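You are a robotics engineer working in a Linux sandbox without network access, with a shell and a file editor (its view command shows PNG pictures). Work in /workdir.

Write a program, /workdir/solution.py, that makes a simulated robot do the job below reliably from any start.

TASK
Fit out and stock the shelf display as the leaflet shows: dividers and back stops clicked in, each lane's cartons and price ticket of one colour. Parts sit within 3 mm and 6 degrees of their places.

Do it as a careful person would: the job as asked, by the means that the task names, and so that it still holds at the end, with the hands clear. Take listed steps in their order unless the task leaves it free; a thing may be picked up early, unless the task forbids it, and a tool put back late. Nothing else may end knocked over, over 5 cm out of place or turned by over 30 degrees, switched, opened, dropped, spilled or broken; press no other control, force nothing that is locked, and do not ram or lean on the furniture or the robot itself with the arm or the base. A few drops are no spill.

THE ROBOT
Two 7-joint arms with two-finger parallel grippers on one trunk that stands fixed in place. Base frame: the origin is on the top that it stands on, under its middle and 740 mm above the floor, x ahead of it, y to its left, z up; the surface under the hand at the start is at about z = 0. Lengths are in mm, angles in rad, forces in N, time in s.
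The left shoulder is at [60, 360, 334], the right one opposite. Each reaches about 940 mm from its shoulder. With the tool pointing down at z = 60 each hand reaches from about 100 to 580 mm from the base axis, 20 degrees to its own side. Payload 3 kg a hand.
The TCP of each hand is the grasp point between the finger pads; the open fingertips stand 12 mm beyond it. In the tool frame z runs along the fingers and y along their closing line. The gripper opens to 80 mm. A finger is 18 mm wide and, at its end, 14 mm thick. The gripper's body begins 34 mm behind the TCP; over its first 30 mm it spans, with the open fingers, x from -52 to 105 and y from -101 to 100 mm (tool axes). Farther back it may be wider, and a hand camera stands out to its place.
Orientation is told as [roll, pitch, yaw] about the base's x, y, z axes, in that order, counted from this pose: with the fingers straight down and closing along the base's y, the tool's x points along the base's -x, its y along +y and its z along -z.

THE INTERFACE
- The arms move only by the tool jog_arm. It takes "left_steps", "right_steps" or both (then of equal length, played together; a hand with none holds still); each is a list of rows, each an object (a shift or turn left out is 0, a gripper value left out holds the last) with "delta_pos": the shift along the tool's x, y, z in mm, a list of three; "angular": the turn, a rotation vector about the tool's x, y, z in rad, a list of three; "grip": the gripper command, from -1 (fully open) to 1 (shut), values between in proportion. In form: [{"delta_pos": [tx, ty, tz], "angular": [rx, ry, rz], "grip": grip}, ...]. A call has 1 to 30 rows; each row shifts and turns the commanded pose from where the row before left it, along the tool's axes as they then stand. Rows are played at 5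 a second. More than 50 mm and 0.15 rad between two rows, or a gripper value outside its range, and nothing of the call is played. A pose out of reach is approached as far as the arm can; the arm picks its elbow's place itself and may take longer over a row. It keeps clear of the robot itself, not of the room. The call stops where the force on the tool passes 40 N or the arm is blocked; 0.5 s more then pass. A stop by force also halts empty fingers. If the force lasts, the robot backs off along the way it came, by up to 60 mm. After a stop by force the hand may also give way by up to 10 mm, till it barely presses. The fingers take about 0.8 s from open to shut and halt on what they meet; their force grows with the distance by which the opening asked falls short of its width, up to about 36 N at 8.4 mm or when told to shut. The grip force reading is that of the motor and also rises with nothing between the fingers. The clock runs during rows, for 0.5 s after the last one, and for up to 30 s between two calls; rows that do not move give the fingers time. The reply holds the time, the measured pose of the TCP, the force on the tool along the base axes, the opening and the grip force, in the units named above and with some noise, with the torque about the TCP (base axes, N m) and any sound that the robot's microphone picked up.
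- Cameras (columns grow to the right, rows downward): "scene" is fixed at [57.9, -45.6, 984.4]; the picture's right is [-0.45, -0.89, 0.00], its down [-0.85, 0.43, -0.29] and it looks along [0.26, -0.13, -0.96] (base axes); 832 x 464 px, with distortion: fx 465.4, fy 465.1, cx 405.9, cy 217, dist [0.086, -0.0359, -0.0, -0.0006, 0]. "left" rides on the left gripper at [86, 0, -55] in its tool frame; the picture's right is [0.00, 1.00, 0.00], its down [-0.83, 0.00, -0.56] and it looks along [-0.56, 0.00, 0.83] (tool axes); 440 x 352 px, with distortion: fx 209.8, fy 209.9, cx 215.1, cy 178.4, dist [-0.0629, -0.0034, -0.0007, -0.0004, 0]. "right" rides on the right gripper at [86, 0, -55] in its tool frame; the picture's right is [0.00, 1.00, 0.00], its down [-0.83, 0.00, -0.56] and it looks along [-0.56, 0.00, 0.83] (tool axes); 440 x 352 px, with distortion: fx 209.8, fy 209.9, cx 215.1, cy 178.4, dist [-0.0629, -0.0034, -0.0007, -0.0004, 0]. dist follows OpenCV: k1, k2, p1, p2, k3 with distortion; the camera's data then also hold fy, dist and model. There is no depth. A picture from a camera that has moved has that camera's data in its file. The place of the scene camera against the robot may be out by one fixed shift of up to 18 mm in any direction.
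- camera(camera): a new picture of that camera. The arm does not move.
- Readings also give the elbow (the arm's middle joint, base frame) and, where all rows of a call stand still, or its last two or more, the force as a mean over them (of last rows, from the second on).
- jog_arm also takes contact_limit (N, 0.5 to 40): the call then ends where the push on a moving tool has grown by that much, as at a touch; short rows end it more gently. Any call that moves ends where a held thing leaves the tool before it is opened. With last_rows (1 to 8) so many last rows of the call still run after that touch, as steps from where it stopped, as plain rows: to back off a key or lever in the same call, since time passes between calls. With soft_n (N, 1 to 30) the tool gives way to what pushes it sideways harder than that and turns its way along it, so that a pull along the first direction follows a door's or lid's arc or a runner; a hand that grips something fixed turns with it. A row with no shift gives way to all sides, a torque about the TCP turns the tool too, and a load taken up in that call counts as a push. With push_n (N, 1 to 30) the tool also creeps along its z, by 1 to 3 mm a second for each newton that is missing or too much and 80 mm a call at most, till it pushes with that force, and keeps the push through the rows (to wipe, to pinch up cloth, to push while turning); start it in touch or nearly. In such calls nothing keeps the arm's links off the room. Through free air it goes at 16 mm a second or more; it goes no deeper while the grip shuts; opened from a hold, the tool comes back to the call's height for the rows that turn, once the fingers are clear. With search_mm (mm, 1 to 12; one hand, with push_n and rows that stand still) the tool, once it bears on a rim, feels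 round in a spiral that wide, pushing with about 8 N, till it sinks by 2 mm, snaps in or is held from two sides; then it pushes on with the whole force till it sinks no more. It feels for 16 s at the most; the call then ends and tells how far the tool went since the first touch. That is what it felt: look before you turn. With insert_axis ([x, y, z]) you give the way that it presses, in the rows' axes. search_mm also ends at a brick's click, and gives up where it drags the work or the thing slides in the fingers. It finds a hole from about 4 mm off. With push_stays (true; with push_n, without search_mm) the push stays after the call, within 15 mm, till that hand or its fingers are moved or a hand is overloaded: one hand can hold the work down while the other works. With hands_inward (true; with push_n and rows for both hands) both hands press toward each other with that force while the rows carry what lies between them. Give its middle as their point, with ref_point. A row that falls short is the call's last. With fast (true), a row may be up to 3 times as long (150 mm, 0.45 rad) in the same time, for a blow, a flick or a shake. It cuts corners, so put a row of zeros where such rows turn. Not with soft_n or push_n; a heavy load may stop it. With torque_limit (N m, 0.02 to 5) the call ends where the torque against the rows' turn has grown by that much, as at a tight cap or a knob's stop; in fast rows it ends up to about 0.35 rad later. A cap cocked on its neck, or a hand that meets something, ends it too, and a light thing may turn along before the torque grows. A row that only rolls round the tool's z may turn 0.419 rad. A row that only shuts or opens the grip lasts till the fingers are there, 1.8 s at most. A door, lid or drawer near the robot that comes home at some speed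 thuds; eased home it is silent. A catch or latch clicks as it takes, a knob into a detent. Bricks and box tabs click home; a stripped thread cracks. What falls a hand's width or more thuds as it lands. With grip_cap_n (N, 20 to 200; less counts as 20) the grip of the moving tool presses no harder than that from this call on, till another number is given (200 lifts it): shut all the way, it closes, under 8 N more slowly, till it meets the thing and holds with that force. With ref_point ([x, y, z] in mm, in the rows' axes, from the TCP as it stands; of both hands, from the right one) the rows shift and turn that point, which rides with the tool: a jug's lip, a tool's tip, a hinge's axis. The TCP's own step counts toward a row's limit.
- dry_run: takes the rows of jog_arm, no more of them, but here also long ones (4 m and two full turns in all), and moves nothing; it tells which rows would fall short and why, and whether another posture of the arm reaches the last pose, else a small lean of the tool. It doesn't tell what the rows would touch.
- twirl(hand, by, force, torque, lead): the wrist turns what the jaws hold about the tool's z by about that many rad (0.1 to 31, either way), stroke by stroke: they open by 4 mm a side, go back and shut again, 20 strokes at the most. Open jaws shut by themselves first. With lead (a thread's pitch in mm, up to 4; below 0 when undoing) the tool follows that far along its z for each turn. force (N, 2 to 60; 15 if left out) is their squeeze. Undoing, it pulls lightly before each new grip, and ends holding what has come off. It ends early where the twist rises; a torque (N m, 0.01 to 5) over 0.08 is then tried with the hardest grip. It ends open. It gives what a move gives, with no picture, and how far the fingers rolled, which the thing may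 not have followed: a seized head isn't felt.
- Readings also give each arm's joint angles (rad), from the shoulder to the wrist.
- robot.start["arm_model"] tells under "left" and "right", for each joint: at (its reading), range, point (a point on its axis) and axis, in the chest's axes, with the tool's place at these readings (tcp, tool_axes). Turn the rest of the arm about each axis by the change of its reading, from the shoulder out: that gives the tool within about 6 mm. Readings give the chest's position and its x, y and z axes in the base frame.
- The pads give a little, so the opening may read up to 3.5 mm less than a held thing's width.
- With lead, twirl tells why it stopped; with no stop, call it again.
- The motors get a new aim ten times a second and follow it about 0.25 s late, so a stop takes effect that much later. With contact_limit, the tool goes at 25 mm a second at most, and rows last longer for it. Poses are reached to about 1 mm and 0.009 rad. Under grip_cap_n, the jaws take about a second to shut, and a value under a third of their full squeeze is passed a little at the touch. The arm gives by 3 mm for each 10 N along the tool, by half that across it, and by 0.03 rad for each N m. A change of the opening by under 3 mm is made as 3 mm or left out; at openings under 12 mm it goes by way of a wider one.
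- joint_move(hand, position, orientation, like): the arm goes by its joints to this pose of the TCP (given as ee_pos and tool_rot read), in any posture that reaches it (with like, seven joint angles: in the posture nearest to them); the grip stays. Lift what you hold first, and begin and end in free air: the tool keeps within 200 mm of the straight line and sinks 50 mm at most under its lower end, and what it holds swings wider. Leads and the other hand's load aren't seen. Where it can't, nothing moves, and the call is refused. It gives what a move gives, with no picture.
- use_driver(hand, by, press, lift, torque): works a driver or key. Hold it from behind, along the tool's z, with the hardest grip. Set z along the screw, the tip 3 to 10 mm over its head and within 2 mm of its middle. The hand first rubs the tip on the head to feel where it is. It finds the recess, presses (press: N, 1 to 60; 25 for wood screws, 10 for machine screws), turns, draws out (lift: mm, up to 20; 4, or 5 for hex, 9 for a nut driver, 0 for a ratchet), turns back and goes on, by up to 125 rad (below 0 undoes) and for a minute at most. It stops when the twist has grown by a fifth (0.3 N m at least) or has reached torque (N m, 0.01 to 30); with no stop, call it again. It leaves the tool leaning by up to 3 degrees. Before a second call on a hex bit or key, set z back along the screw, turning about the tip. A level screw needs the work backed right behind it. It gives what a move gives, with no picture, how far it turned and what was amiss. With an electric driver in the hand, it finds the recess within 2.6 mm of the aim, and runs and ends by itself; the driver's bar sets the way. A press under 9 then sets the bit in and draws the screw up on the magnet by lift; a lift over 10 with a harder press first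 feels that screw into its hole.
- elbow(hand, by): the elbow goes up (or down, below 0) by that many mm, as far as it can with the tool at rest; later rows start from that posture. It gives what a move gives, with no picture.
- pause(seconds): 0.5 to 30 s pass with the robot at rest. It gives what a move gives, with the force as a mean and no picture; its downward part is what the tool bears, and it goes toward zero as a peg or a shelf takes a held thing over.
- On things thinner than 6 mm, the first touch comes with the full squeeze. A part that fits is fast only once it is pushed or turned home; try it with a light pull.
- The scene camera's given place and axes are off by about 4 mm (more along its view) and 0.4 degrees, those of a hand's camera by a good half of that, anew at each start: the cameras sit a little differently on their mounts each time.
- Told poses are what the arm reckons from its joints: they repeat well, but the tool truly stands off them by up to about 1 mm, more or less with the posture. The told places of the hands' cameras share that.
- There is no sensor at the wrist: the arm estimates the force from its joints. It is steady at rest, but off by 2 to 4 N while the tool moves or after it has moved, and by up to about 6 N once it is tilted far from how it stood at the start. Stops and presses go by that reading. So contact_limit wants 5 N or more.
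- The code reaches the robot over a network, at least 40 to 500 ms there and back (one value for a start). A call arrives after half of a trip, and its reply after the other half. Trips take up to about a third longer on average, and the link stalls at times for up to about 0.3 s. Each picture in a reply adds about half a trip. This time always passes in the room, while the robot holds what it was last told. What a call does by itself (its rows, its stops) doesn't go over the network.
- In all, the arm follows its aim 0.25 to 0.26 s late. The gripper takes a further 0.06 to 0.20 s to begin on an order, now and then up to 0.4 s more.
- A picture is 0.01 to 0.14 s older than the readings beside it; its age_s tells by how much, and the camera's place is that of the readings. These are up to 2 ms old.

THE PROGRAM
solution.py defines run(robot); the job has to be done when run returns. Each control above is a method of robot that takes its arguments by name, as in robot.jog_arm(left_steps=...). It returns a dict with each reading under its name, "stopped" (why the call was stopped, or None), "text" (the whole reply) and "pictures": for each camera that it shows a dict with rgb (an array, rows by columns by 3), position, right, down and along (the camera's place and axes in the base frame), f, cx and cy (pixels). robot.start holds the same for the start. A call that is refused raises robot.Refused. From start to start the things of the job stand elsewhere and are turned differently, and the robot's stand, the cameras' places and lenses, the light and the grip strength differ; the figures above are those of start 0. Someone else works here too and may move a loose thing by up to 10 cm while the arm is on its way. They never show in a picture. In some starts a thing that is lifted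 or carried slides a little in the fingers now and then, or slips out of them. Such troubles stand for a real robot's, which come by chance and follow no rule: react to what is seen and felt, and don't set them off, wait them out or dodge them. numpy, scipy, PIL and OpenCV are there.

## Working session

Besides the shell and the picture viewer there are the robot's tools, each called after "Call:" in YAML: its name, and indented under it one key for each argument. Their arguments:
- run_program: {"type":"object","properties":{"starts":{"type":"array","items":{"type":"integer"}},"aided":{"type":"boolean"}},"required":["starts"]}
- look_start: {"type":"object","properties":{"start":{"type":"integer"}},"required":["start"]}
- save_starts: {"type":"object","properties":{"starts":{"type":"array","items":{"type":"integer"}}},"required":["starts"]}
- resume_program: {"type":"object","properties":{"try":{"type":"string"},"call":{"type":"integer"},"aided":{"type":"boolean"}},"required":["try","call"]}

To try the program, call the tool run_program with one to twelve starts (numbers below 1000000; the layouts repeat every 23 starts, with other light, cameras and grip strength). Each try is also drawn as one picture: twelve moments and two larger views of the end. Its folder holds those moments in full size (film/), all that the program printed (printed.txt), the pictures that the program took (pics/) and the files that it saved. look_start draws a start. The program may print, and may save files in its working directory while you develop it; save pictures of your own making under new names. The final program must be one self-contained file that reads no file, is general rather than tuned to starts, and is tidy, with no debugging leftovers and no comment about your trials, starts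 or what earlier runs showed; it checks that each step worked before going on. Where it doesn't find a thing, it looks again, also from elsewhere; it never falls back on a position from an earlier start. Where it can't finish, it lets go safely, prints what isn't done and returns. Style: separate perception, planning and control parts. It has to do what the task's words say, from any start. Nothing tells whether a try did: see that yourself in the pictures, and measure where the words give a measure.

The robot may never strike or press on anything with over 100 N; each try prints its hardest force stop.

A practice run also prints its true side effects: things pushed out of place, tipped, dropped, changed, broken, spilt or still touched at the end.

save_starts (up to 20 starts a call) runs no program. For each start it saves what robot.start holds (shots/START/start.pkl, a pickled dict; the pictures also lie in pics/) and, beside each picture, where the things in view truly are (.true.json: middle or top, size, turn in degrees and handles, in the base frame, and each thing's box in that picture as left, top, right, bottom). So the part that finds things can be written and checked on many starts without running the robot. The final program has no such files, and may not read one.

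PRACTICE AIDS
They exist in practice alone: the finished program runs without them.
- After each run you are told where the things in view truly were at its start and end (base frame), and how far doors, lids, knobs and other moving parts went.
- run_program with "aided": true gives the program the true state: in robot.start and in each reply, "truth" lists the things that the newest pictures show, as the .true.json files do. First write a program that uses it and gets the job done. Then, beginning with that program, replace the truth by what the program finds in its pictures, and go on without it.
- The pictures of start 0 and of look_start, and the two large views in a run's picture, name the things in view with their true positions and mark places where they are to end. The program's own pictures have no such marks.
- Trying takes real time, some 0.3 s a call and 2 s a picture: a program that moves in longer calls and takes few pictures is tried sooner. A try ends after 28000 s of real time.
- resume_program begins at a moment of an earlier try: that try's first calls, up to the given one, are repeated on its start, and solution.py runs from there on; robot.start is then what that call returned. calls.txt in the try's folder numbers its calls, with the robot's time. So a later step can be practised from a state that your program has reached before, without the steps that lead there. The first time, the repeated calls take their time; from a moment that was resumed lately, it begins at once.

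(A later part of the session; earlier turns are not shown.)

Call:
run_program:
  starts: [71,72,73,74,76,77,78,79,80,82]
  aided: false

```text
start 71: the program ran to its end; ended at 1898 s after 895 calls; force stops 0; side effects: none; picture: runs/049_start71/film.png
truly, at the start (base frame, mm): display base middle [305.0, -140.0, 14.0], turned -90.0 degrees; front fence middle [258.0, -311.0, 27.0], turned -92.0 degrees; price ticket middle [207.0, -384.0, 23.0], turned -92.0 degrees; descaler carton middle [551.0, -387.0, 40.0], turned -96.0 degrees; front fence middle [255.0, -386.0, 27.0], turned -92.0 degrees; price ticket middle [204.0, -459.0, 23.0], turned -92.0 degrees; drain cleaner carton middle [103.0, -233.0, 40.0], turned 90.0 degrees; drain cleaner carton middle [538.0, -499.0, 40.0], turned -13.0 degrees; front fence middle [252.0, -461.0, 27.0], turned -92.0 degrees; price ticket middle [210.0, -310.0, 23.0], turned -92.0 degrees; cistern block carton middle [404.0, -384.0, 40.0], turned -172.0 degrees; cistern block carton middle [441.0, -315.0, 40.0], turned 176.0 degrees; display header middle [386.0, 161.0, 71.0], turned -87.0 degrees; lane divider middle [228.0, 222.0, 33.0], turned -87.0 degrees; lane divider middle [230.0, 176.0, 33.0], turned -87.0 degrees; lane divider middle [233.0, 130.0, 33.0], turned -87.0 degrees
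truly, at the end (base frame, mm): display base middle [304.0, -140.0, 14.0], turned -90.0 degrees; front fence middle [240.0, -75.0, 26.0], turned -90.0 degrees; price ticket middle [216.0, -74.0, 22.0], turned 90.0 degrees; descaler carton middle [264.0, -74.0, 47.0], turned 89.0 degrees; descaler carton middle [302.0, -76.0, 47.0], turned 90.0 degrees; front fence middle [240.0, -207.0, 26.0], turned 90.0 degrees; price ticket middle [216.0, -140.0, 22.0], turned 89.0 degrees; drain cleaner carton middle [265.0, -141.0, 47.0], turned -90.0 degrees; drain cleaner carton middle [302.0, -140.0, 47.0], turned 90.0 degrees; front fence middle [240.0, -141.0, 26.0], turned 90.0 degrees; price ticket middle [216.0, -207.0, 22.0], turned -90.0 degrees; cistern block carton middle [303.0, -206.0, 47.0], turned 90.0 degrees; cistern block carton middle [265.0, -207.0, 47.0], turned -90.0 degrees; display header middle [390.0, -140.0, 70.0], turned -90.0 degrees; lane divider middle [304.0, -41.0, 32.0], turned -90.0 degrees; lane divider middle [304.0, -107.0, 32.0], turned -90.0 degrees
real 2587 cpu 350 sim 1898 calls 893 setbacks 2 open 0 mem 269

start 72: the program ran to its end; ended at 1660 s after 853 calls; force stops 0; side effects: none; picture: runs/049_start72/film.png
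truly, at the start (base frame, mm): display base middle [328.0, -41.0, 14.0], turned -19.0 degrees; front fence middle [222.0, -231.0, 27.0], turned -87.0 degrees; price ticket middle [178.0, -308.0, 23.0], turned -87.0 degrees; descaler carton middle [547.0, -380.0, 40.0], turned -105.0 degrees; descaler carton middle [525.0, -303.0, 40.0], turned -62.0 degrees; front fence middle [226.0, -306.0, 27.0], turned -87.0 degrees; price ticket middle [182.0, -383.0, 23.0], turned -87.0 degrees; drain cleaner carton middle [128.0, -53.0, 40.0], turned 53.0 degrees; drain cleaner carton middle [261.0, -516.0, 40.0], turned -4.0 degrees; front fence middle [230.0, -381.0, 27.0], turned -87.0 degrees; price ticket middle [174.0, -233.0, 23.0], turned -87.0 degrees; cistern block carton middle [410.0, -320.0, 40.0], turned -120.0 degrees; cistern block carton middle [402.0, -239.0, 40.0], turned -75.0 degrees; display header middle [428.0, 253.0, 71.0], turned -85.0 degrees; lane divider middle [267.0, 307.0, 33.0], turned -85.0 degrees; lane divider middle [271.0, 262.0, 33.0], turned -85.0 degrees
truly, at the end (base frame, mm): display base middle [311.0, -51.0, 14.0], turned -19.0 degrees; front fence middle [228.0, -90.0, 26.0], turned -19.0 degrees; price ticket middle [220.0, -113.0, 22.0], turned 161.0 degrees; descaler carton middle [248.0, -31.0, 47.0], turned 161.0 degrees; descaler carton middle [237.0, -67.0, 47.0], turned 161.0 degrees; front fence middle [353.0, -133.0, 26.0], turned 161.0 degrees; price ticket middle [282.0, -134.0, 22.0], turned 161.0 degrees; drain cleaner carton middle [311.0, -52.0, 47.0], turned -19.0 degrees; drain cleaner carton middle [298.0, -90.0, 47.0], turned -19.0 degrees; front fence middle [290.0, -112.0, 26.0], turned 161.0 degrees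; price ticket middle [344.0, -156.0, 22.0], turned 161.0 degrees; cistern block carton middle [372.0, -75.0, 47.0], turned 161.0 degrees; cistern block carton middle [361.0, -109.0, 47.0], turned 161.0 degrees; display header middle [340.0, 32.0, 70.0], turned -19.0 degrees; lane divider middle [218.0, -19.0, 32.0], turned -19.0 degrees; lane divider middle [280.0, -40.0, 32.0], turned -19.0 degrees
real 2312 cpu 308 sim 1660 calls 848 setbacks 0 open 0 mem 268

start 73: the program ran to its end; ended at 1907 s after 807 calls; force stops 0; side effects: none; picture: runs/049_start73/film.png
truly, at the start (base frame, mm): display base middle [357.0, -345.0, 14.0], turned 13.0 degrees; front fence middle [193.0, -533.0, 27.0], turned -103.0 degrees; price ticket middle [129.0, -595.0, 23.0], turned -103.0 degrees; descaler carton middle [403.0, -752.0, 40.0], turned -125.0 degrees; descaler carton middle [538.0, -618.0, 40.0], turned -121.0 degrees; front fence middle [176.0, -606.0, 27.0], turned -103.0 degrees; price ticket middle [112.0, -668.0, 23.0], turned -103.0 degrees; drain cleaner carton middle [407.0, -516.0, 40.0], turned -83.0 degrees; drain cleaner carton middle [346.0, -673.0, 40.0], turned 77.0 degrees; front fence middle [159.0, -679.0, 27.0], turned -103.0 degrees; price ticket middle [146.0, -522.0, 23.0], turned -103.0 degrees; cistern block carton middle [413.0, -648.0, 40.0], turned -101.0 degrees; cistern block carton middle [495.0, -536.0, 40.0], turned -79.0 degrees; display header middle [446.0, -40.0, 71.0], turned -86.0 degrees; lane divider middle [286.0, 17.0, 33.0], turned -86.0 degrees; lane divider middle [290.0, -29.0, 33.0], turned -86.0 degrees
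truly, at the end (base frame, mm): display base middle [357.0, -346.0, 14.0], turned 13.0 degrees; price ticket middle [313.0, -447.0, 22.0], turned -167.0 degrees; descaler carton middle [301.0, -398.0, 47.0], turned -167.0 degrees; descaler carton middle [292.0, -362.0, 47.0], turned -167.0 degrees; price ticket middle [377.0, -431.0, 22.0], turned -167.0 degrees; drain cleaner carton middle [366.0, -384.0, 47.0], turned -167.0 degrees; drain cleaner carton middle [357.0, -349.0, 47.0], turned 13.0 degrees; price ticket middle [442.0, -417.0, 22.0], turned -167.0 degrees; cistern block carton middle [422.0, -332.0, 47.0], turned -167.0 degrees; cistern block carton middle [430.0, -368.0, 47.0], turned -167.0 degrees; display header middle [338.0, -262.0, 70.0], turned 13.0 degrees; lane divider middle [325.0, -353.0, 32.0], turned 13.0 degrees; lane divider middle [261.0, -368.0, 32.0], turned 13.0 degrees; lane divider middle [389.0, -338.0, 32.0], turned 13.0 degrees; lane divider middle [454.0, -323.0, 32.0], turned 13.0 degrees; back stop middle [414.0, -298.0, 36.0], turned 12.0 degrees
real 2607 cpu 317 sim 1906 calls 802 setbacks 0 open 0 mem 269

start 74: the program ran to its end; ended at 1919 s after 915 calls; force stops 0; side effects: none; picture: runs/049_start74/film.png
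truly, at the start (base frame, mm): display base middle [219.0, -160.0, 14.0], turned 87.0 degrees; front fence middle [232.0, -359.0, 27.0], turned -91.0 degrees; price ticket middle [183.0, -433.0, 23.0], turned -91.0 degrees; descaler carton middle [402.0, -562.0, 40.0], turned -78.0 degrees; descaler carton middle [411.0, -482.0, 40.0], turned -90.0 degrees; front fence middle [231.0, -433.0, 27.0], turned -91.0 degrees; price ticket middle [182.0, -508.0, 23.0], turned -91.0 degrees; drain cleaner carton middle [458.0, -34.0, 40.0], turned -113.0 degrees; drain cleaner carton middle [593.0, -528.0, 40.0], turned 19.0 degrees; front fence middle [230.0, -508.0, 27.0], turned -91.0 degrees; cistern block carton middle [430.0, -302.0, 40.0], turned -116.0 degrees; cistern block carton middle [376.0, -8.0, 40.0], turned 27.0 degrees; display header middle [361.0, 165.0, 71.0], turned -86.0 degrees; lane divider middle [201.0, 222.0, 33.0], turned -86.0 degrees; lane divider middle [204.0, 176.0, 33.0], turned -86.0 degrees; lane divider middle [208.0, 131.0, 33.0], turned -86.0 degrees
truly, at the end (base frame, mm): display base middle [238.0, -142.0, 14.0], turned 88.0 degrees; front fence middle [300.0, -211.0, 26.0], turned -92.0 degrees; price ticket middle [323.0, -212.0, 22.0], turned -92.0 degrees; descaler carton middle [276.0, -209.0, 47.0], turned -91.0 degrees; descaler carton middle [239.0, -207.0, 47.0], turned -92.0 degrees; front fence middle [302.0, -144.0, 26.0], turned -92.0 degrees; price ticket middle [326.0, -146.0, 22.0], turned -92.0 degrees; drain cleaner carton middle [241.0, -143.0, 47.0], turned -92.0 degrees; drain cleaner carton middle [276.0, -144.0, 47.0], turned 88.0 degrees; front fence middle [305.0, -79.0, 26.0], turned -92.0 degrees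; price ticket middle [329.0, -79.0, 22.0], turned -92.0 degrees; cistern block carton middle [243.0, -77.0, 47.0], turned -92.0 degrees; cistern block carton middle [280.0, -78.0, 47.0], turned 88.0 degrees; display header middle [150.0, -139.0, 70.0], turned 88.0 degrees; lane divider middle [242.0, -43.0, 32.0], turned 88.0 degrees; lane divider middle [240.0, -109.0, 32.0], turned 88.0 degrees
real 2645 cpu 353 sim 1919 calls 913 setbacks 4 open 0 mem 282

start 76: the program ran to its end; ended at 1809 s after 923 calls; force stops 0; side effects: none; picture: runs/049_start76/film.png
truly, at the start (base frame, mm): display base middle [305.0, -140.0, 14.0], turned -90.0 degrees; front fence middle [250.0, -332.0, 27.0], turned -89.0 degrees; price ticket middle [204.0, -408.0, 23.0], turned -89.0 degrees; descaler carton middle [446.0, -533.0, 40.0], turned 143.0 degrees; descaler carton middle [506.0, -326.0, 40.0], turned 177.0 degrees; front fence middle [252.0, -407.0, 27.0], turned -89.0 degrees; price ticket middle [206.0, -483.0, 23.0], turned -89.0 degrees; drain cleaner carton middle [139.0, -162.0, 40.0], turned -104.0 degrees; drain cleaner carton middle [459.0, -457.0, 40.0], turned 71.0 degrees; front fence middle [254.0, -482.0, 27.0], turned -89.0 degrees; price ticket middle [202.0, -333.0, 23.0], turned -89.0 degrees; cistern block carton middle [393.0, -348.0, 40.0], turned 99.0 degrees; cistern block carton middle [477.0, -262.0, 40.0], turned 110.0 degrees; display header middle [381.0, 165.0, 71.0], turned -82.0 degrees; lane divider middle [218.0, 213.0, 33.0], turned -82.0 degrees; lane divider middle [224.0, 168.0, 33.0], turned -82.0 degrees
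truly, at the end (base frame, mm): display base middle [304.0, -140.0, 14.0], turned -90.0 degrees; front fence middle [240.0, -75.0, 26.0], turned 90.0 degrees; price ticket middle [216.0, -74.0, 22.0], turned 90.0 degrees; descaler carton middle [264.0, -75.0, 47.0], turned -90.0 degrees; descaler carton middle [301.0, -75.0, 47.0], turned -90.0 degrees; front fence middle [240.0, -207.0, 26.0], turned 90.0 degrees; price ticket middle [216.0, -140.0, 22.0], turned 90.0 degrees; drain cleaner carton middle [302.0, -140.0, 47.0], turned 90.0 degrees; drain cleaner carton middle [264.0, -140.0, 47.0], turned 90.0 degrees; front fence middle [240.0, -140.0, 26.0], turned 90.0 degrees; price ticket middle [216.0, -207.0, 22.0], turned 90.0 degrees; cistern block carton middle [303.0, -205.0, 47.0], turned -89.0 degrees; cistern block carton middle [265.0, -207.0, 47.0], turned -89.0 degrees; display header middle [392.0, -140.0, 70.0], turned -90.0 degrees; lane divider middle [304.0, -41.0, 32.0], turned -90.0 degrees; lane divider middle [304.0, -107.0, 32.0], turned -90.0 degrees
real 2558 cpu 403 sim 1808 calls 921 setbacks 4 open 0 mem 271

start 77: the program ran to its end; ended at 2006 s after 947 calls; force stops 0; side effects: none; picture: runs/049_start77/film.png
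truly, at the start (base frame, mm): display base middle [305.0, -240.0, 14.0], turned -90.0 degrees; front fence middle [211.0, -439.0, 27.0], turned -86.0 degrees; descaler carton middle [544.0, -505.0, 40.0], turned -124.0 degrees; descaler carton middle [590.0, -404.0, 40.0], turned -70.0 degrees; front fence middle [216.0, -514.0, 27.0], turned -86.0 degrees; drain cleaner carton middle [80.0, -203.0, 40.0], turned 99.0 degrees; drain cleaner carton middle [272.0, -666.0, 40.0], turned -3.0 degrees; front fence middle [222.0, -589.0, 27.0], turned -86.0 degrees; cistern block carton middle [393.0, -410.0, 40.0], turned -59.0 degrees; cistern block carton middle [472.0, -473.0, 40.0], turned -119.0 degrees; display header middle [369.0, 24.0, 71.0], turned -85.0 degrees; lane divider middle [209.0, 79.0, 33.0], turned -85.0 degrees; lane divider middle [213.0, 34.0, 33.0], turned -85.0 degrees; lane divider middle [217.0, -12.0, 33.0], turned -85.0 degrees; lane divider middle [221.0, -58.0, 33.0], turned -85.0 degrees; back stop middle [275.0, -434.0, 37.0], turned -86.0 degrees
truly, at the end (base frame, mm): display base middle [352.0, -210.0, 14.0], turned -86.0 degrees; front fence middle [288.0, -215.0, 26.0], turned -86.0 degrees; price ticket middle [260.0, -150.0, 22.0], turned 94.0 degrees; descaler carton middle [345.0, -145.0, 47.0], turned 94.0 degrees; descaler carton middle [307.0, -148.0, 47.0], turned -86.0 degrees; front fence middle [293.0, -281.0, 26.0], turned -86.0 degrees; price ticket middle [264.0, -216.0, 22.0], turned -86.0 degrees; drain cleaner carton middle [313.0, -213.0, 47.0], turned -86.0 degrees; drain cleaner carton middle [350.0, -210.0, 47.0], turned -86.0 degrees; front fence middle [284.0, -148.0, 26.0], turned 94.0 degrees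; price ticket middle [269.0, -282.0, 22.0], turned 94.0 degrees; cistern block carton middle [316.0, -279.0, 47.0], turned -86.0 degrees; cistern block carton middle [354.0, -277.0, 47.0], turned 94.0 degrees; display header middle [438.0, -205.0, 70.0], turned -86.0 degrees; lane divider middle [359.0, -309.0, 32.0], turned -86.0 degrees; lane divider middle [346.0, -111.0, 32.0], turned -86.0 degrees
real 2748 cpu 402 sim 2006 calls 940 setbacks 0 open 0 mem 268

start 78: the program ran to its end; ended at 2364 s after 1134 calls; force stops 1, the hardest at 40 N; side effects: none; picture: runs/049_start78/film.png
truly, at the start (base frame, mm): display base middle [305.0, -340.0, 14.0], turned -90.0 degrees; front fence middle [156.0, -530.0, 27.0], turned -77.0 degrees; price ticket middle [127.0, -614.0, 23.0], turned -77.0 degrees; descaler carton middle [418.0, -787.0, 40.0], turned -89.0 degrees; descaler carton middle [551.0, -569.0, 40.0], turned -103.0 degrees; front fence middle [173.0, -603.0, 27.0], turned -77.0 degrees; price ticket middle [144.0, -687.0, 23.0], turned -77.0 degrees; drain cleaner carton middle [342.0, -534.0, 40.0], turned -152.0 degrees; drain cleaner carton middle [569.0, -745.0, 40.0], turned -147.0 degrees; front fence middle [191.0, -676.0, 27.0], turned -77.0 degrees; price ticket middle [109.0, -541.0, 23.0], turned -77.0 degrees; cistern block carton middle [482.0, -607.0, 40.0], turned -94.0 degrees; cistern block carton middle [471.0, -514.0, 40.0], turned -145.0 degrees; display header middle [393.0, -43.0, 71.0], turned -90.0 degrees; lane divider middle [238.0, 27.0, 33.0], turned -90.0 degrees; lane divider middle [238.0, -19.0, 33.0], turned -90.0 degrees
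truly, at the end (base frame, mm): display base middle [368.0, -303.0, 14.0], turned -85.0 degrees; front fence middle [304.0, -309.0, 26.0], turned 95.0 degrees; price ticket middle [274.0, -245.0, 22.0], turned -85.0 degrees; descaler carton middle [323.0, -241.0, 47.0], turned 95.0 degrees; descaler carton middle [360.0, -238.0, 47.0], turned 95.0 degrees; front fence middle [310.0, -375.0, 26.0], turned -85.0 degrees; price ticket middle [280.0, -311.0, 22.0], turned -85.0 degrees; drain cleaner carton middle [328.0, -307.0, 47.0], turned -85.0 degrees; drain cleaner carton middle [366.0, -303.0, 47.0], turned 95.0 degrees; front fence middle [298.0, -243.0, 26.0], turned -85.0 degrees; price ticket middle [286.0, -377.0, 22.0], turned 95.0 degrees; cistern block carton middle [372.0, -369.0, 47.0], turned 95.0 degrees; cistern block carton middle [335.0, -373.0, 47.0], turned 95.0 degrees; display header middle [453.0, -295.0, 70.0], turned -85.0 degrees; lane divider middle [359.0, -205.0, 32.0], turned -85.0 degrees; lane divider middle [365.0, -270.0, 32.0], turned -85.0 degrees
real 3231 cpu 616 sim 2364 calls 1124 setbacks 3 open 0 mem 333

start 79: the program ran to its end; ended at 1638 s after 803 calls; force stops 0; side effects: none; picture: runs/049_start79/film.png
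truly, at the start (base frame, mm): display base middle [335.0, -244.0, 14.0], turned 4.0 degrees; front fence middle [257.0, -424.0, 27.0], turned -90.0 degrees; price ticket middle [209.0, -499.0, 23.0], turned -90.0 degrees; descaler carton middle [81.0, -513.0, 40.0], turned 52.0 degrees; descaler carton middle [588.0, -497.0, 40.0], turned 54.0 degrees; front fence middle [257.0, -499.0, 27.0], turned -90.0 degrees; price ticket middle [209.0, -574.0, 23.0], turned -90.0 degrees; drain cleaner carton middle [393.0, -427.0, 40.0], turned 77.0 degrees; drain cleaner carton middle [420.0, -676.0, 40.0], turned 2.0 degrees; front fence middle [257.0, -574.0, 27.0], turned -90.0 degrees; price ticket middle [209.0, -424.0, 23.0], turned -90.0 degrees; cistern block carton middle [416.0, -557.0, 40.0], turned 124.0 degrees; cistern block carton middle [463.0, -420.0, 40.0], turned -33.0 degrees; display header middle [460.0, -5.0, 71.0], turned -88.0 degrees; lane divider middle [303.0, 59.0, 33.0], turned -88.0 degrees; lane divider middle [304.0, 13.0, 33.0], turned -88.0 degrees
truly, at the end (base frame, mm): display base middle [345.0, -237.0, 14.0], turned 6.0 degrees; price ticket middle [288.0, -332.0, 22.0], turned -174.0 degrees; descaler carton middle [280.0, -246.0, 47.0], turned -174.0 degrees; descaler carton middle [283.0, -283.0, 47.0], turned 6.0 degrees; price ticket middle [353.0, -325.0, 22.0], turned -174.0 degrees; drain cleaner carton middle [348.0, -276.0, 47.0], turned -174.0 degrees; drain cleaner carton middle [345.0, -239.0, 47.0], turned 6.0 degrees; cistern block carton middle [415.0, -269.0, 47.0], turned -174.0 degrees; cistern block carton middle [411.0, -232.0, 47.0], turned -174.0 degrees; display header middle [336.0, -151.0, 70.0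], turned 6.0 degrees; lane divider middle [246.0, -247.0, 32.0], turned 6.0 degrees; lane divider middle [312.0, -240.0, 32.0], turned 6.0 degrees; lane divider middle [377.0, -234.0, 32.0], turned 6.0 degrees; lane divider middle [443.0, -227.0, 32.0], turned 6.0 degrees; back stop middle [341.0, -203.0, 36.0], turned 6.0 degrees; back stop middle [407.0, -196.0, 36.0], turned 6.0 degrees
real 2378 cpu 337 sim 1638 calls 801 setbacks 2 open 0 mem 269

start 80: the program ran to its end; ended at 1569 s after 838 calls; force stops 0; side effects: none; picture: runs/049_start80/film.png
truly, at the start (base frame, mm): display base middle [305.0, -140.0, 14.0], turned -90.0 degrees; front fence middle [277.0, -322.0, 27.0], turned -91.0 degrees; price ticket middle [228.0, -396.0, 23.0], turned -91.0 degrees; descaler carton middle [612.0, -508.0, 40.0], turned 17.0 degrees; descaler carton middle [467.0, -395.0, 40.0], turned -76.0 degrees; front fence middle [276.0, -397.0, 27.0], turned -91.0 degrees; price ticket middle [227.0, -471.0, 23.0], turned -91.0 degrees; drain cleaner carton middle [464.0, -75.0, 40.0], turned 23.0 degrees; drain cleaner carton middle [411.0, -586.0, 40.0], turned -124.0 degrees; front fence middle [275.0, -472.0, 27.0], turned -91.0 degrees; price ticket middle [229.0, -321.0, 23.0], turned -91.0 degrees; cistern block carton middle [405.0, -402.0, 40.0], turned -90.0 degrees; cistern block carton middle [474.0, -253.0, 40.0], turned -115.0 degrees; display header middle [323.0, 175.0, 71.0], turned -71.0 degrees; lane divider middle [154.0, 191.0, 33.0], turned -71.0 degrees; lane divider middle [168.0, 147.0, 33.0], turned -71.0 degrees
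truly, at the end (base frame, mm): display base middle [305.0, -141.0, 14.0], turned -90.0 degrees; front fence middle [241.0, -75.0, 26.0], turned -90.0 degrees; price ticket middle [217.0, -74.0, 22.0], turned 90.0 degrees; descaler carton middle [303.0, -75.0, 47.0], turned -90.0 degrees; descaler carton middle [266.0, -75.0, 47.0], turned 90.0 degrees; front fence middle [241.0, -207.0, 26.0], turned -90.0 degrees; price ticket middle [217.0, -141.0, 22.0], turned 90.0 degrees; drain cleaner carton middle [302.0, -140.0, 47.0], turned -90.0 degrees; drain cleaner carton middle [264.0, -141.0, 47.0], turned 90.0 degrees; front fence middle [241.0, -141.0, 26.0], turned 90.0 degrees; price ticket middle [217.0, -207.0, 22.0], turned 90.0 degrees; cistern block carton middle [264.0, -206.0, 47.0], turned -90.0 degrees; cistern block carton middle [302.0, -207.0, 47.0], turned 90.0 degrees; display header middle [391.0, -141.0, 70.0], turned -90.0 degrees; lane divider middle [305.0, -240.0, 32.0], turned -90.0 degrees; lane divider middle [305.0, -174.0, 32.0], turned -90.0 degrees
real 2262 cpu 316 sim 1570 calls 838 setbacks 0 open 0 mem 268

start 82: the program ran to its end; ended at 1770 s after 865 calls; force stops 0; side effects: none; picture: runs/049_start82/film.png
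truly, at the start (base frame, mm): display base middle [246.0, -144.0, 14.0], turned 168.0 degrees; front fence middle [254.0, -340.0, 27.0], turned -87.0 degrees; price ticket middle [210.0, -418.0, 23.0], turned -87.0 degrees; descaler carton middle [313.0, -586.0, 40.0], turned 123.0 degrees; descaler carton middle [593.0, -335.0, 40.0], turned -75.0 degrees; front fence middle [258.0, -415.0, 27.0], turned -87.0 degrees; price ticket middle [214.0, -493.0, 23.0], turned -87.0 degrees; drain cleaner carton middle [459.0, -229.0, 40.0], turned -52.0 degrees; drain cleaner carton middle [438.0, -500.0, 40.0], turned -24.0 degrees; front fence middle [262.0, -490.0, 27.0], turned -87.0 degrees; price ticket middle [206.0, -343.0, 23.0], turned -87.0 degrees; cistern block carton middle [505.0, -397.0, 40.0], turned -56.0 degrees; cistern block carton middle [468.0, -128.0, 40.0], turned 132.0 degrees; display header middle [363.0, 103.0, 71.0], turned -110.0 degrees; lane divider middle [242.0, 222.0, 33.0], turned -110.0 degrees; lane divider middle [226.0, 179.0, 33.0], turned -110.0 degrees
truly, at the end (base frame, mm): display base middle [245.0, -144.0, 14.0], turned 168.0 degrees; front fence middle [323.0, -95.0, 26.0], turned -12.0 degrees; price ticket middle [328.0, -72.0, 22.0], turned -13.0 degrees; descaler carton middle [310.0, -156.0, 47.0], turned 168.0 degrees; descaler carton middle [318.0, -120.0, 47.0], turned -12.0 degrees; front fence middle [258.0, -82.0, 26.0], turned 168.0 degrees; price ticket middle [263.0, -58.0, 22.0], turned -12.0 degrees; drain cleaner carton middle [245.0, -142.0, 47.0], turned -12.0 degrees; drain cleaner carton middle [253.0, -106.0, 47.0], turned -13.0 degrees; front fence middle [194.0, -68.0, 26.0], turned 168.0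 degrees; price ticket middle [199.0, -44.0, 22.0], turned -12.0 degrees; cistern block carton middle [188.0, -92.0, 47.0], turned -12.0 degrees; cistern block carton middle [181.0, -128.0, 47.0], turned 168.0 degrees; display header middle [228.0, -229.0, 70.0], turned 168.0 degrees; lane divider middle [148.0, -124.0, 32.0], turned 168.0 degrees; lane divider middle [342.0, -165.0, 32.0], turned 168.0 degrees
real 2522 cpu 367 sim 1770 calls 861 setbacks 1 open 0 mem 270
```

```bash
cd /workdir; ls runs/049_start78; for s in 71 74 76 78 79 82; do echo "== $s"; dev/sb.sh 49 $s 14; done; grep -n "SEATS\|STEPS\|Seat(" src/d_models.py
```

```text
calls.txt
film
film.png
log.pkl
pics
printed.txt
shots.pkl
solution.py
states.pkl
trace.txt
== 71

219 CARRY back stop [313 -275 25 11 90] HO
784 ! orange ticket needs another grasp
== 74

245 CARRY back stop [307 -548 25 -140 90] HO
438 ! blue carton did not go home
442 ! blue carton needs another way down
818 ! header did not go home
848 = header [360 169 8 -85 0] 
885 ! header is not seen to stand as it was put
== 76

182 CARRY back stop [296 -317 25 -172 90] HO
253 ! right hand was stopped on its way down
253 ! back stop slipped out of the fingers
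267 = back stop [440 -3 17 92 90] 
267 CARRY back stop [440 -3 17 92 90] HO
670 ! orange carton slipped out of the fingers
679 = orange carton [458 -458 0 71 0] 
888 ! header is not seen to stand as it was put
== 78

233 CARRY back stop [254 -689 25 -156 90] HO
247 ! back stop slipped out of the fingers
256 = back stop [257 -693 25 -156 90] 
256 CARRY back stop [257 -693 25 -156 90] HO
390 ! right arm was stopped (right hand): the held thing left the tool
390 ! fence slipped out of the fingers
430 SEARCH ['fence']
798 = fence [325 -545 1 -110 90] 
1018 CARRY fence [325 -545 1 -110 90] HO
== 79

249 CARRY back stop [340 -388 25 -66 90] HO
451 ! right arm was stopped (right hand): the held thing left the tool
451 ! green carton slipped out of the fingers
458 = green carton [496 -511 17 52 90] 
== 82

221 CARRY back stop [284 -408 25 103 90] HO
774 ! orange ticket needs another way down
214:    return [Seat(kind, pose((LANES[lane], y, PLATE)), lane if len(kind.colours) > 1 else None) for lane in (0, 2, 1)]
218:STEPS = [[Seat(DIVIDER, pose((x, 0, PLATE))) for x in DIVIDER_PLACES],
220:         lane_seats(TICKET, TICKET_ROW), [Seat(HEADER, pose((0, HEADER_ROW, PLATE)))]]
221:SEATS = [seat for step in STEPS for seat in step]
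```

View /workdir/runs/049_start78/film.png

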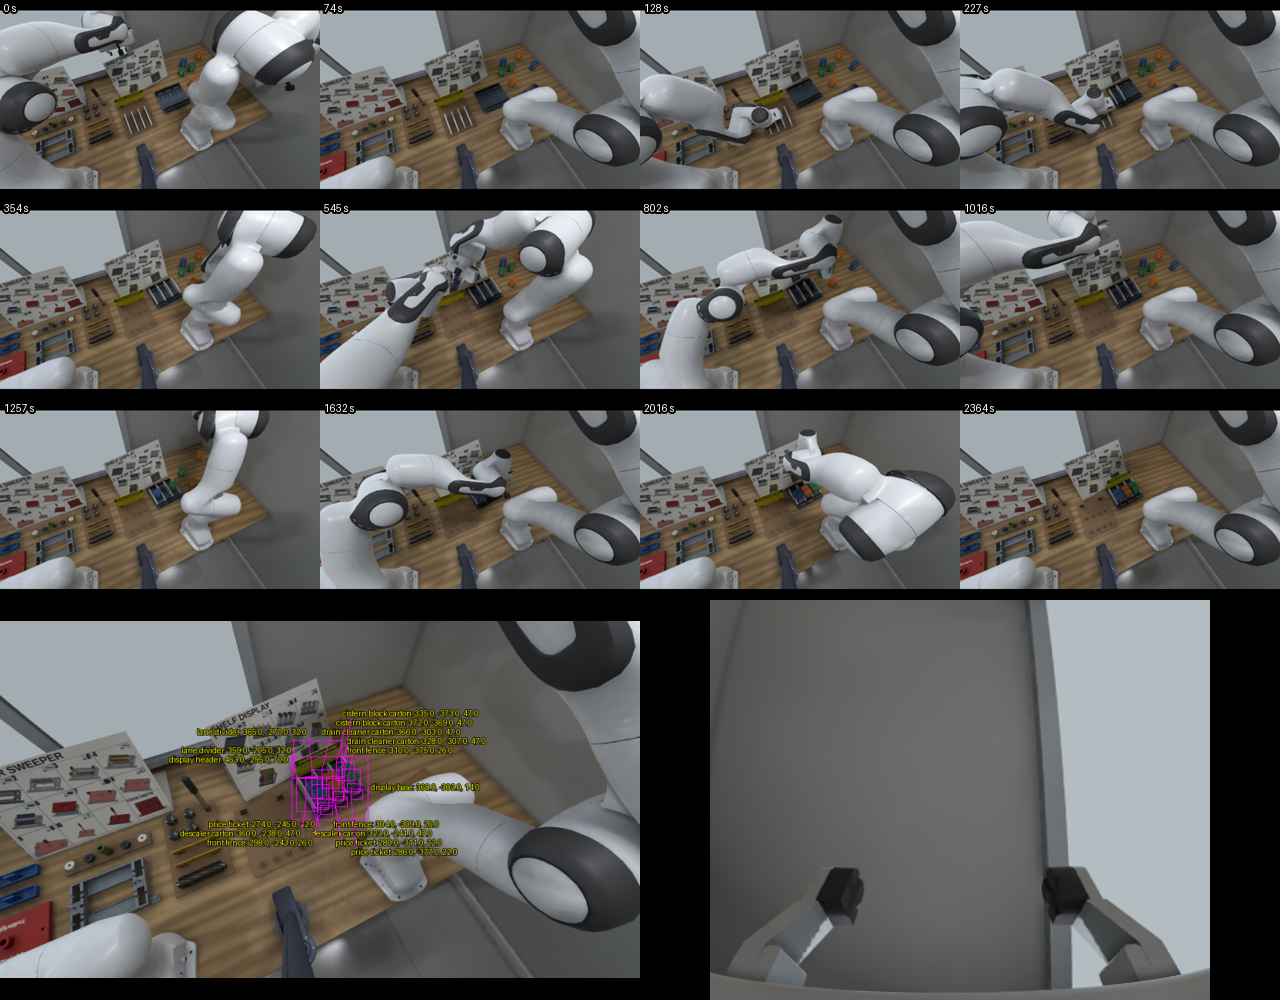

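```bash
cd /workdir && sed -n 1,221p src/d_models.py
```

```text
# =============================================================================
# THE KIT: shapes of its parts, each upright on its origin with its front toward -y
# =============================================================================

PLATE = 7.0  # thickness of the base's plate
BOARD = 8.0  # thickness of the boards that the parts come on
CLIP_HEIGHT = 8.0
PITCH = 66.0
LANES = PITCH * np.array([-1, 0, 1])
DIVIDER_PLACES = PITCH * np.array([-1.5, -0.5, 0.5, 1.5])
HEADER_ROW, STOP_ROW, CARTON_ROWS, FENCE_ROW, TICKET_ROW = 86.0, 34.0, (-2.5, -39.5), -64.0, -88.0
LANE_COLOURS = ("blue", "orange", "green")
HALF_TURN = pose(turn=rot_z(np.pi))
TICKET_PANEL = (21.1, 8.4, 27.3)  # half its width, and its lower and upper edge
BLEED = 0.3  # how far a bright background eats into a block's outline


def base_model():
    """The base's edges and boxes: a plate with walled sockets, which narrow from their mouths to the parts' size."""
    lines, spans = [], [(-113, 113, -98, 98, 0, PLATE)]
    floor, mouth, outer = 0.45, 1.5, 3.5

    def wall(a, b, outward, height, corners=(0, 0), free=True):
        a, b, outward = np.array([*a, PLATE]), np.array([*b, PLATE]), np.array([*outward, 0.0])
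        for facing, low, high in ((-outward, floor, mouth), (outward, outer, outer))[:1 + free]:
            for shift, cue in ((low * outward, "dark"), (high * outward + height * Z, "light")):
                lines.append(Edges.line(a + shift, b + shift, facing, -Z, cue))
        along = outer * unit(b - a)
        spans.append(np.column_stack([a - corners[0] * along + mouth * outward,
                                      b + corners[1] * along + outer * outward + height * Z]).ravel())

    def slot(x, y, kind, free_ends=True):
        length, width = kind.size[:2] / 2
        for side in (-1, 1):
            wall((x - length, y + side * width), (x + length, y + side * width), (0, side), kind.rim)
            wall((x + side * length, y - width), (x + side * length, y + width), (side, 0), kind.rim, (1, 1), free_ends)

    def seat(x, closed, open_end, kind, free_sides=True):
        width, back = kind.size[0] / 2, np.sign(closed - open_end)
        wall((x - width, closed), (x + width, closed), (0, back), kind.rim)
        for side in (-1, 1):
            inner = x + side * width
            wall((inner, closed), (inner, open_end), (side, 0), kind.rim, (1, 0), free_sides or abs(inner) > 100)

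    for x in DIVIDER_PLACES:
        seat(x, 70, 58, DIVIDER)
        seat(x, -70, -58, DIVIDER, False)
    for x in LANES:
        seat(x, STOP_ROW + 17, STOP_ROW - 17, STOP)
        slot(x, FENCE_ROW, FENCE, False)
        slot(x, TICKET_ROW, TICKET)
    slot(0, HEADER_ROW, HEADER)
    for side in (-1, 1):
        lines.append(Edges.line((-113, side * 98, PLATE - 0.5), (113, side * 98, PLATE - 0.5), Z, side * Y, "grey", 4))
        lines.append(Edges.line((side * 113, -98, PLATE - 0.5), (side * 113, 98, PLATE - 0.5), Z, side * X, "grey", 4))
    return Edges.joined(lines), Boxes.spanning(*spans)


def pad_edges(opening):
    """The outline of the dark finger pads, in the tool's frame."""
    lines = []
    for side in (-1, 1):
        corners = [(x, 0.3 + side * (opening / 2 + y), z) for x, y, z in
                   ((-9.0, 2, -5.4), (-9.0, 8.36, -5.4), (8.6, 9.44, -4.5), (8.6, 9.27, 9.5), (8.6, 1.5, 9.5))]
        faces = ((-Z, -X), (-Z, side * Y), (X, side * Y), (X, Z))
        lines += [Edges.line(a, b, *pair, "dark", step=1.5) for a, b, pair in zip(corners, corners[1:], faces)]
    return Edges.joined(lines)


def leaflet_model():
    """The outline of the leaning A3 sheet and of its view from above, and the room that its stand takes."""
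    lines = []
    for (left, right, low, high), cue in (((-210, 210, 0, 297), "grey"), (LEAFLET_PLAN, "dark")):
        corners = [(left, high, 0), (left, low, 0), (right, low, 0), (right, high, 0)]
        for a, b, side in zip(corners, corners[1:], (-X, -Y, X)):
            lines.append(Edges.line(a, b, Z, side, cue, crease=True, step=6))
    boxes = Boxes.spanning((-212, 212, 0, 300, -12, 2)).at(LEAFLET_SHEET)
    boxes += Boxes.spanning(*[(-212, 212, 10 + 0.577 * high, 215, 0, high) for high in (70, 140, 210)])
    return Edges.joined(lines).at(LEAFLET_SHEET), boxes


class Kind:
    """A kind of part. `outline` gives its edges for a colour, and `sides` the turns that lay it on its other faces.

    `heading` gives the heights between which it bears more print than near its foot, and a size that no print passes."""

    def __init__(self, name, size, rim, colours, boxes=None, outline=None, sides=(), heading=None, clicks=False):
        self.name, self.size, self.rim, self.colours, self.clicks = name, np.array(size, float), rim, colours, clicks
        self.middle, self.heading = self.size[2] / 2 * Z, heading
        self.upside_down = pose(2 * self.middle, rot_y(np.pi))
        self.boxes = boxes or Boxes(self.middle, self.size / 2)
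        self.edges = {colour: outline(colour) if outline else block_outline(size, colour) for colour in colours}
        self.skin = self.boxes.skin(4.0 if max(size) < 100 else 8.0)
        self.likenesses = [np.eye(4)] if boxes else [np.eye(4), HALF_TURN]
        self.rests = [np.eye(4)]
        for turn in sides:
            lying = pose(-turn @ self.middle, turn)
            self.rests.append(shifted(lying, -self.boxes.at(lying).corners()[..., 2].min() * Z))

    def rest_of(self, where):
        """The rest that is most like a pose, but for a turn about the vertical and for the part's symmetries."""
        rests = [rest @ like for rest in self.rests for like in self.likenesses]
        return max(rests, key=lambda rest: rest[2, :3] @ where[2, :3])


def block_outline(size, colour):
    x, y, z = np.array(size) / (2, 2, 1) - BLEED * np.array([1, size[1] > 10, 1])
    low = BLEED * (size[1] < 10)
    return Edges.prism([(-y, low), (y, low), (y, z), (-y, z)], x, colour, 2.5 if x < 50 else 5)


def stop_outline(colour):
    return (Edges.prism([(-17, 0), (17, 0), (17, 6), (-13, 6), (-13, 58), (-17, 58)], 18, colour, 2.0)
            + Edges.prism([(-13, 6), (13, 6), (-13, 37.5)], 1.7, colour, 3.0))


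def fence_outline(colour):
    """Only a fence's top is sure to look bright; its ends count for more, as they alone may show from above."""
    block = block_outline((44, 3, 38), colour)
    half, _, top = block.point.max(0)
    ends = [Edges.line((x, -1.5, top), (x, 1.5, top), Z, x * X, colour, 0.5, True, 0.6) for x in (-half, half)]
    block.cue[block.point[:, 2] < top - 0.1] = CUE["shaded"]
    return Edges.joined([block, *ends])


def ticket_outline(colour):
    """A ticket's outline, and that of the white panel on each of its faces."""
    half, low, high = TICKET_PANEL
    corners, lines = [(-half, low), (half, low), (half, high), (-half, high), (-half, low)], []
    for side, (a, b, outward) in itertools.product((-1, 1), zip(corners, corners[1:], (-Z, X, Z, -X))):
        ends = [(x, 1.5 * side, z) for x, z in (a, b)]
        lines.append(Edges.line(*ends, side * Y, 0.01 * outward - side * Y, "light", 2.0, inset=2.0))
    return Edges.joined([block_outline((48, 3, 30), colour), *lines])


QUARTER = np.pi / 2
DIVIDER = Kind("divider", (7, 140, 50), 10, ("white",),
               Boxes.spanning((-3.5, 3.5, 0, 70, 0, 50), (-3.5, 3.5, -70, 0, 0, 27))
               + Boxes.spanning((-3.5, 3.5, 0, 73.7, -22, 0)).at(pose((0, -70, 27), rot_x(np.arctan2(23, 70)))),
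               lambda colour: Edges.prism([(-70, 0), (70, 0), (70, 50), (0, 50), (-70, 27)], 3.5, colour, 3),
               (rot_y(QUARTER), rot_y(-QUARTER)), clicks=True)
STOP = Kind("back stop", (36, 34, 58), 6, ("purple",),
            Boxes.spanning((-18, 18, -17, -13, 0, 58), (-18, 18, -13, 17, 0, 6), (-2, 2, -13, 4, 6, 17),
                           (-2, 2, -13, -6, 17, 29)),
            stop_outline, (rot_x(QUARTER), rot_y(QUARTER), rot_y(-QUARTER), rot_x(-np.pi + np.arctan2(52, 30))),
            clicks=True)
FENCE = Kind("fence", (44, 3, 38), 10, ("white",), outline=fence_outline, sides=(rot_x(QUARTER),))
CARTON = Kind("carton", (50, 34, 80), 0, LANE_COLOURS, sides=(rot_x(QUARTER), rot_y(QUARTER)), heading=(55, 73, 23))
TICKET = Kind("ticket", (48, 3, 30), 7, LANE_COLOURS, outline=ticket_outline, sides=(rot_x(QUARTER), rot_x(-QUARTER)))
HEADER = Kind("header", (200, 4, 125), 21, ("yellow",), sides=(rot_x(QUARTER),))


@dataclass(eq=False)
class Board:
    """A flat thing that parts stand on; its plate is the first of its boxes.

    `stands` are the kinds and poses of the parts that come in its clips, and `handles` those of pairs of walls by which
    it can be gripped. It may be slid by `leeway` mm from where it stood."""
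    name: str
    boxes: Boxes
    stands: list
    handles: list = ()
    leeway: float = 0.0

    def __post_init__(self):
        self.plate, self.height = self.boxes[:1], 2 * self.boxes.half[0, 2]


def holder_boxes(plate, clips):
    return Boxes.spanning((*plate, 0, BOARD), *[(*clip, BOARD, BOARD + CLIP_HEIGHT) for clip in clips])


def wall_pairs(name, size, spots, floor, yaw=0.0):
    kind = Kind(name, size, 0, ("dark",))
    return [(kind, flat_pose(x, y, yaw, floor)) for x, y in spots]


BASE_EDGES, BASE_BOXES = base_model()
BASE_BULK = Boxes.spanning((-113, 113, -98, 98, 0, PLATE + 10), (-105, 105, 80, 92, 0, PLATE + 21))
BASE = Board("base", BASE_BOXES, [],
             wall_pairs("header's slot", (18, 11, 21), [(x, HEADER_ROW) for x in LANES], PLATE)
             + wall_pairs("stop's seat", (18, 43, 6), [(x, STOP_ROW - 7) for x in LANES], PLATE, QUARTER)
             + wall_pairs("front slots", (18, 34, 7), [(x, (FENCE_ROW + TICKET_ROW) / 2) for x in LANES], PLATE), 85.0)
RACK_COLUMNS, TRAY_COLUMNS = (-69, -23, 23, 69), (-75, 0, 75)
RACK = Board("rack", holder_boxes((-103, 103, -80, 166), [(x - 10, x + 10, 149, 161) for x in (-74, 74)]
                                  + [(x - 7, x + 7, y - 8, y + 8) for x in RACK_COLUMNS for y in (-52, 52)]),
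             [(DIVIDER, pose((x, 0, BOARD))) for x in RACK_COLUMNS] + [(HEADER, pose((0, 155, BOARD)))])
TRAY_CLIPS = [(x, y) for y in (0, -48) for x in TRAY_COLUMNS]
TRAY = Board("tray", holder_boxes((-113, 113, -70, 93), [(x - 13, x + 13, y - 5, y + 5) for x, y in TRAY_CLIPS]),
             [(TICKET if y else FENCE, pose((x, y, BOARD))) for x, y in TRAY_CLIPS],
             wall_pairs("tray's clip", (26, 10, CLIP_HEIGHT), TRAY_CLIPS, BOARD), 42.0)
TRAY_STOPS = [pose((x, 66, BOARD)) for x in TRAY_COLUMNS]
LEAFLET_SHEET = pose(turn=rot_x(np.pi / 3))
LEAFLET_PLAN = (61.5, 140.5, 13, 81.5)
LEAFLET_EDGES, LEAFLET_BOXES = leaflet_model()
LEAFLET_TILES = Boxes.spanning(*[(x, x + 54, y, y + 62, -6, 0) for x in range(-216, 216, 54)
                                 for y in range(-8, 300, 62)]).at(LEAFLET_SHEET)


@dataclass(eq=False)
class Seat:
    """A part's place in the base's frame; `lane` counts from the left, for parts that go by colour."""
    kind: Kind
    pose: np.ndarray
    lane: int = None

    def colour(self, lanes):
        return self.kind.colours[0] if self.lane is None else lanes[self.lane]


def lane_seats(kind, y):
    return [Seat(kind, pose((LANES[lane], y, PLATE)), lane if len(kind.colours) > 1 else None) for lane in (0, 2, 1)]


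# The leaflet's steps. Within a step the middle lane comes last, so that the fingers have neighbours only there.
STEPS = [[Seat(DIVIDER, pose((x, 0, PLATE))) for x in DIVIDER_PLACES],
         lane_seats(STOP, STOP_ROW), lane_seats(FENCE, FENCE_ROW), *[lane_seats(CARTON, y) for y in CARTON_ROWS],
         lane_seats(TICKET, TICKET_ROW), [Seat(HEADER, pose((0, HEADER_ROW, PLATE)))]]
SEATS = [seat for step in STEPS for seat in step]
```

```bash
cd /workdir && W=170 dev/tx.sh 49 78 380 470 | head -70; grep -n "CARRY" runs/049_start78/trace.txt | cut -c1-130 | tail -22
```

```text
 380 738.3 locate5 fence [156.5 -530.] [0.5 -0.5 0 0 0 -0.2] m0.92 n64 t0.0 v1 
 380 738.3 locate5 fence [156.5 -530.] [0.5 -0.5 0 0 0 -0.2] m0.92 n64 t0.0 v1 
 382 745.0 locate3 fence [156.1 -530.7] [-0.4 0.2 0 0 0 0.4] m0.77 n79 t0.0 v1 
 382 745.0 locate3 fence [156.1 -530.7] [-0.4 0.1 0 0 0 0.1] m0.83 n143 t0.0 v2 
 386 750.5 shut 2.1 36.5 [0.5 3 1.1] 
 390 758.8 SETBACK the right arm was stopped (right hand): the held thing left the tool; the commanded pose is now the measured one
 390 758.8 SETBACK the fence slipped out of the fingers
 390 758.8 LOOK AGAIN [194 -526 200.] ['fence']
 406 786.9 UPDATE 3 [194 -526 200.]
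 406 786.9 base [-0.5 0.3 1.2 0 0 -0.] m0.68 n1964
 406 786.9 rack [-0.4 0.1 -0.2 0 0 -0.2] m0.62 n162
 406 786.9 tray [-0.1 0 -0.5 0 0 -0.1] m0.65 n794
 430 836.0 UPDATE 11 [194 -526 200.]
 430 836.0 base [0.1 0.2 0.5 0 0 0.1] m0.62 n15322
 430 836.0 rack [0.2 -0.1 0 0 0 0.1] m0.65 n911
 430 836.0 tray [0.1 0.1 -0.9 0 0 -0.] m0.58 n2419
 430 836.0 review orange ticket [144.7 -687.2] [-0.1 0.3 0 0 0 0.3] m0.49 n715 t0.9 v11 
 430 836.0 SEARCH ['fence']
 442 886.3 UPDATE 3 [194 -526 200.]
 442 886.3 base [0.5 -0.9 1.4 0 0 0.1] m0.74 n1282
 442 886.3 rack [0 0 0 0 0 0.] m0.00 n0
 442 886.3 tray [0.3 -0.5 -0.1 0 0 0.] m0.76 n711
 454 916.1 UPDATE 3 [369 -303 0.]
 454 916.1 base [-0.3 0.2 0 0 0 -0.1] m0.61 n5834
 454 916.1 rack [0.3 -0.1 0.2 0 0 -0.] m0.68 n133
 454 916.1 tray [-0.4 0.4 -0.3 0 0 0.2] m0.60 n246
 454 916.1 review back stop* [401.7 -300.] [0.1 -0 0 0 0 -0.2] m0.49 n495 t0.9 v3 
 468 952.9 UPDATE 3 [239 -42 0.]
 468 952.9 base [-0.2 0.2 0.3 0 0 0.] m0.67 n1546
 468 952.9 rack [-0.2 0.1 -0.1 0 0 0.] m0.68 n219
 468 952.9 tray [0 0 0 0 0 0.] m0.00 n0
39: 106  216.4 CARRY divider [238.7 -65.    8.  -90.3   0. ] -> [ 371.  -336.1    7.   -84.9    0. ] seat  cost 0.9
56: 138  273.5 CARRY divider [ 238.4 -111.     8.   -90.3    0. ] -> [ 377.  -401.7    7.   -85.     0. ] seat  cost 2.0
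71: 171  333.7 CARRY back stop [ 236.3 -588.4    8.   -77.7    0. ] -> [ 396.7 -234.5    7.   -85.1    0. ] seat  cost 3.1
87: 202  388.5 CARRY back stop [ 219.  -515.4    8.   -78.1    0. ] -> [ 407.1 -365.1    7.   -85.     0. ] seat  cost 4.0
104: 233  448.2 CARRY back stop [ 254.4 -689.6   25.  -156.4   90. ] -> [ 402.1 -300.     7.   -84.8    0. ] seat HANDOVER cost 6.
120: 256  489.4 CARRY back stop [ 257.  -693.8   25.  -156.4   90. ] -> [ 402.  -299.1    7.   -84.7    0. ] seat HANDOVER cost 6.
141: 310  601.1 CARRY fence [ 191.1 -675.8    8.   -76.5    0. ] -> [ 298.1 -243.2    7.   -84.7    0. ] seat  cost 3.8
158: 346  671.8 CARRY fence [ 173.8 -603.     8.   -76.5    0. ] -> [ 310.  -375.1    7.   -84.8    0. ] seat  cost 3.9
173: 376  730.6 CARRY fence [ 156.5 -530.     8.   -76.8    0. ] -> [ 304.2 -309.     7.    95.2    0. ] seat  cost 7.3
221: 528 1096.0 CARRY blue carton [ 551.8 -569.1    0.    76.3    0. ] -> [ 359.8 -237.4    7.   -84.8    0. ] seat  cost 2.9
236: 561 1188.5 CARRY green carton [ 482.3 -607.1    0.    86.2    0. ] -> [ 371.1 -369.4    7.   -84.8    0. ] seat  cost 2.0
251: 594 1249.0 CARRY orange carton [ 568.8 -745.3    0.    32.7    0. ] -> [ 364.8 -303.5    7.   -84.8    0. ] seat  cost 3.0
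281: 671 1398.4 CARRY blue carton [ 418.6 -787.1    0.    90.7    0. ] -> [ 323.  -240.7    7.   -84.8    0. ] seat  cost 8.1
297: 707 1492.0 CARRY green carton [ 471.6 -514.1    0.    34.8    0. ] -> [ 334.6 -372.9    7.   -84.7    0. ] seat  cost 3.1
312: 743 1558.5 CARRY orange carton [ 342.2 -534.     0.    27.9    0. ] -> [ 327.9 -306.9    7.    95.2    0. ] seat  cost 5.5
336: 798 1655.5 CARRY blue ticket [ 128.2 -613.6    8.   -77.1    0. ] -> [ 274.6 -245.2    7.   -84.8    0. ] seat  cost 8.7
351: 835 1751.3 CARRY green ticket [ 111.  -540.5    8.   -77.2    0. ] -> [ 192.  -675.4    8.   -76.6    0. ] rest  cost 16.5
366: 872 1835.5 CARRY green ticket [ 191.2 -675.8    8.   -76.3    0. ] -> [ 286.1 -377.1    7.    95.1    0. ] seat  cost 6.6
382: 908 1905.7 CARRY orange ticket [ 144.9 -687.1    8.   -76.8    0. ] -> [ 280.2 -311.5    7.   -84.7    0. ] seat  cost 9.5
406: 969 2018.9 CARRY header [393.9 -42.6   8.  -90.5   0. ] -> [ 453.9 -295.3    7.   -84.8    0. ] seat  cost 1.1
430:1018 2126.8 CARRY fence [ 325.4 -545.8    1.5 -110.    90. ] -> [238.5 -96.4   8.   44.5   0. ] rest HANDOVER cost 26.6
449:1068 2238.2 CARRY fence [238.5 -96.4   8.   44.5   0. ] -> [ 304.5 -308.9    7.   -84.8    0. ] seat  cost 5.4
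```

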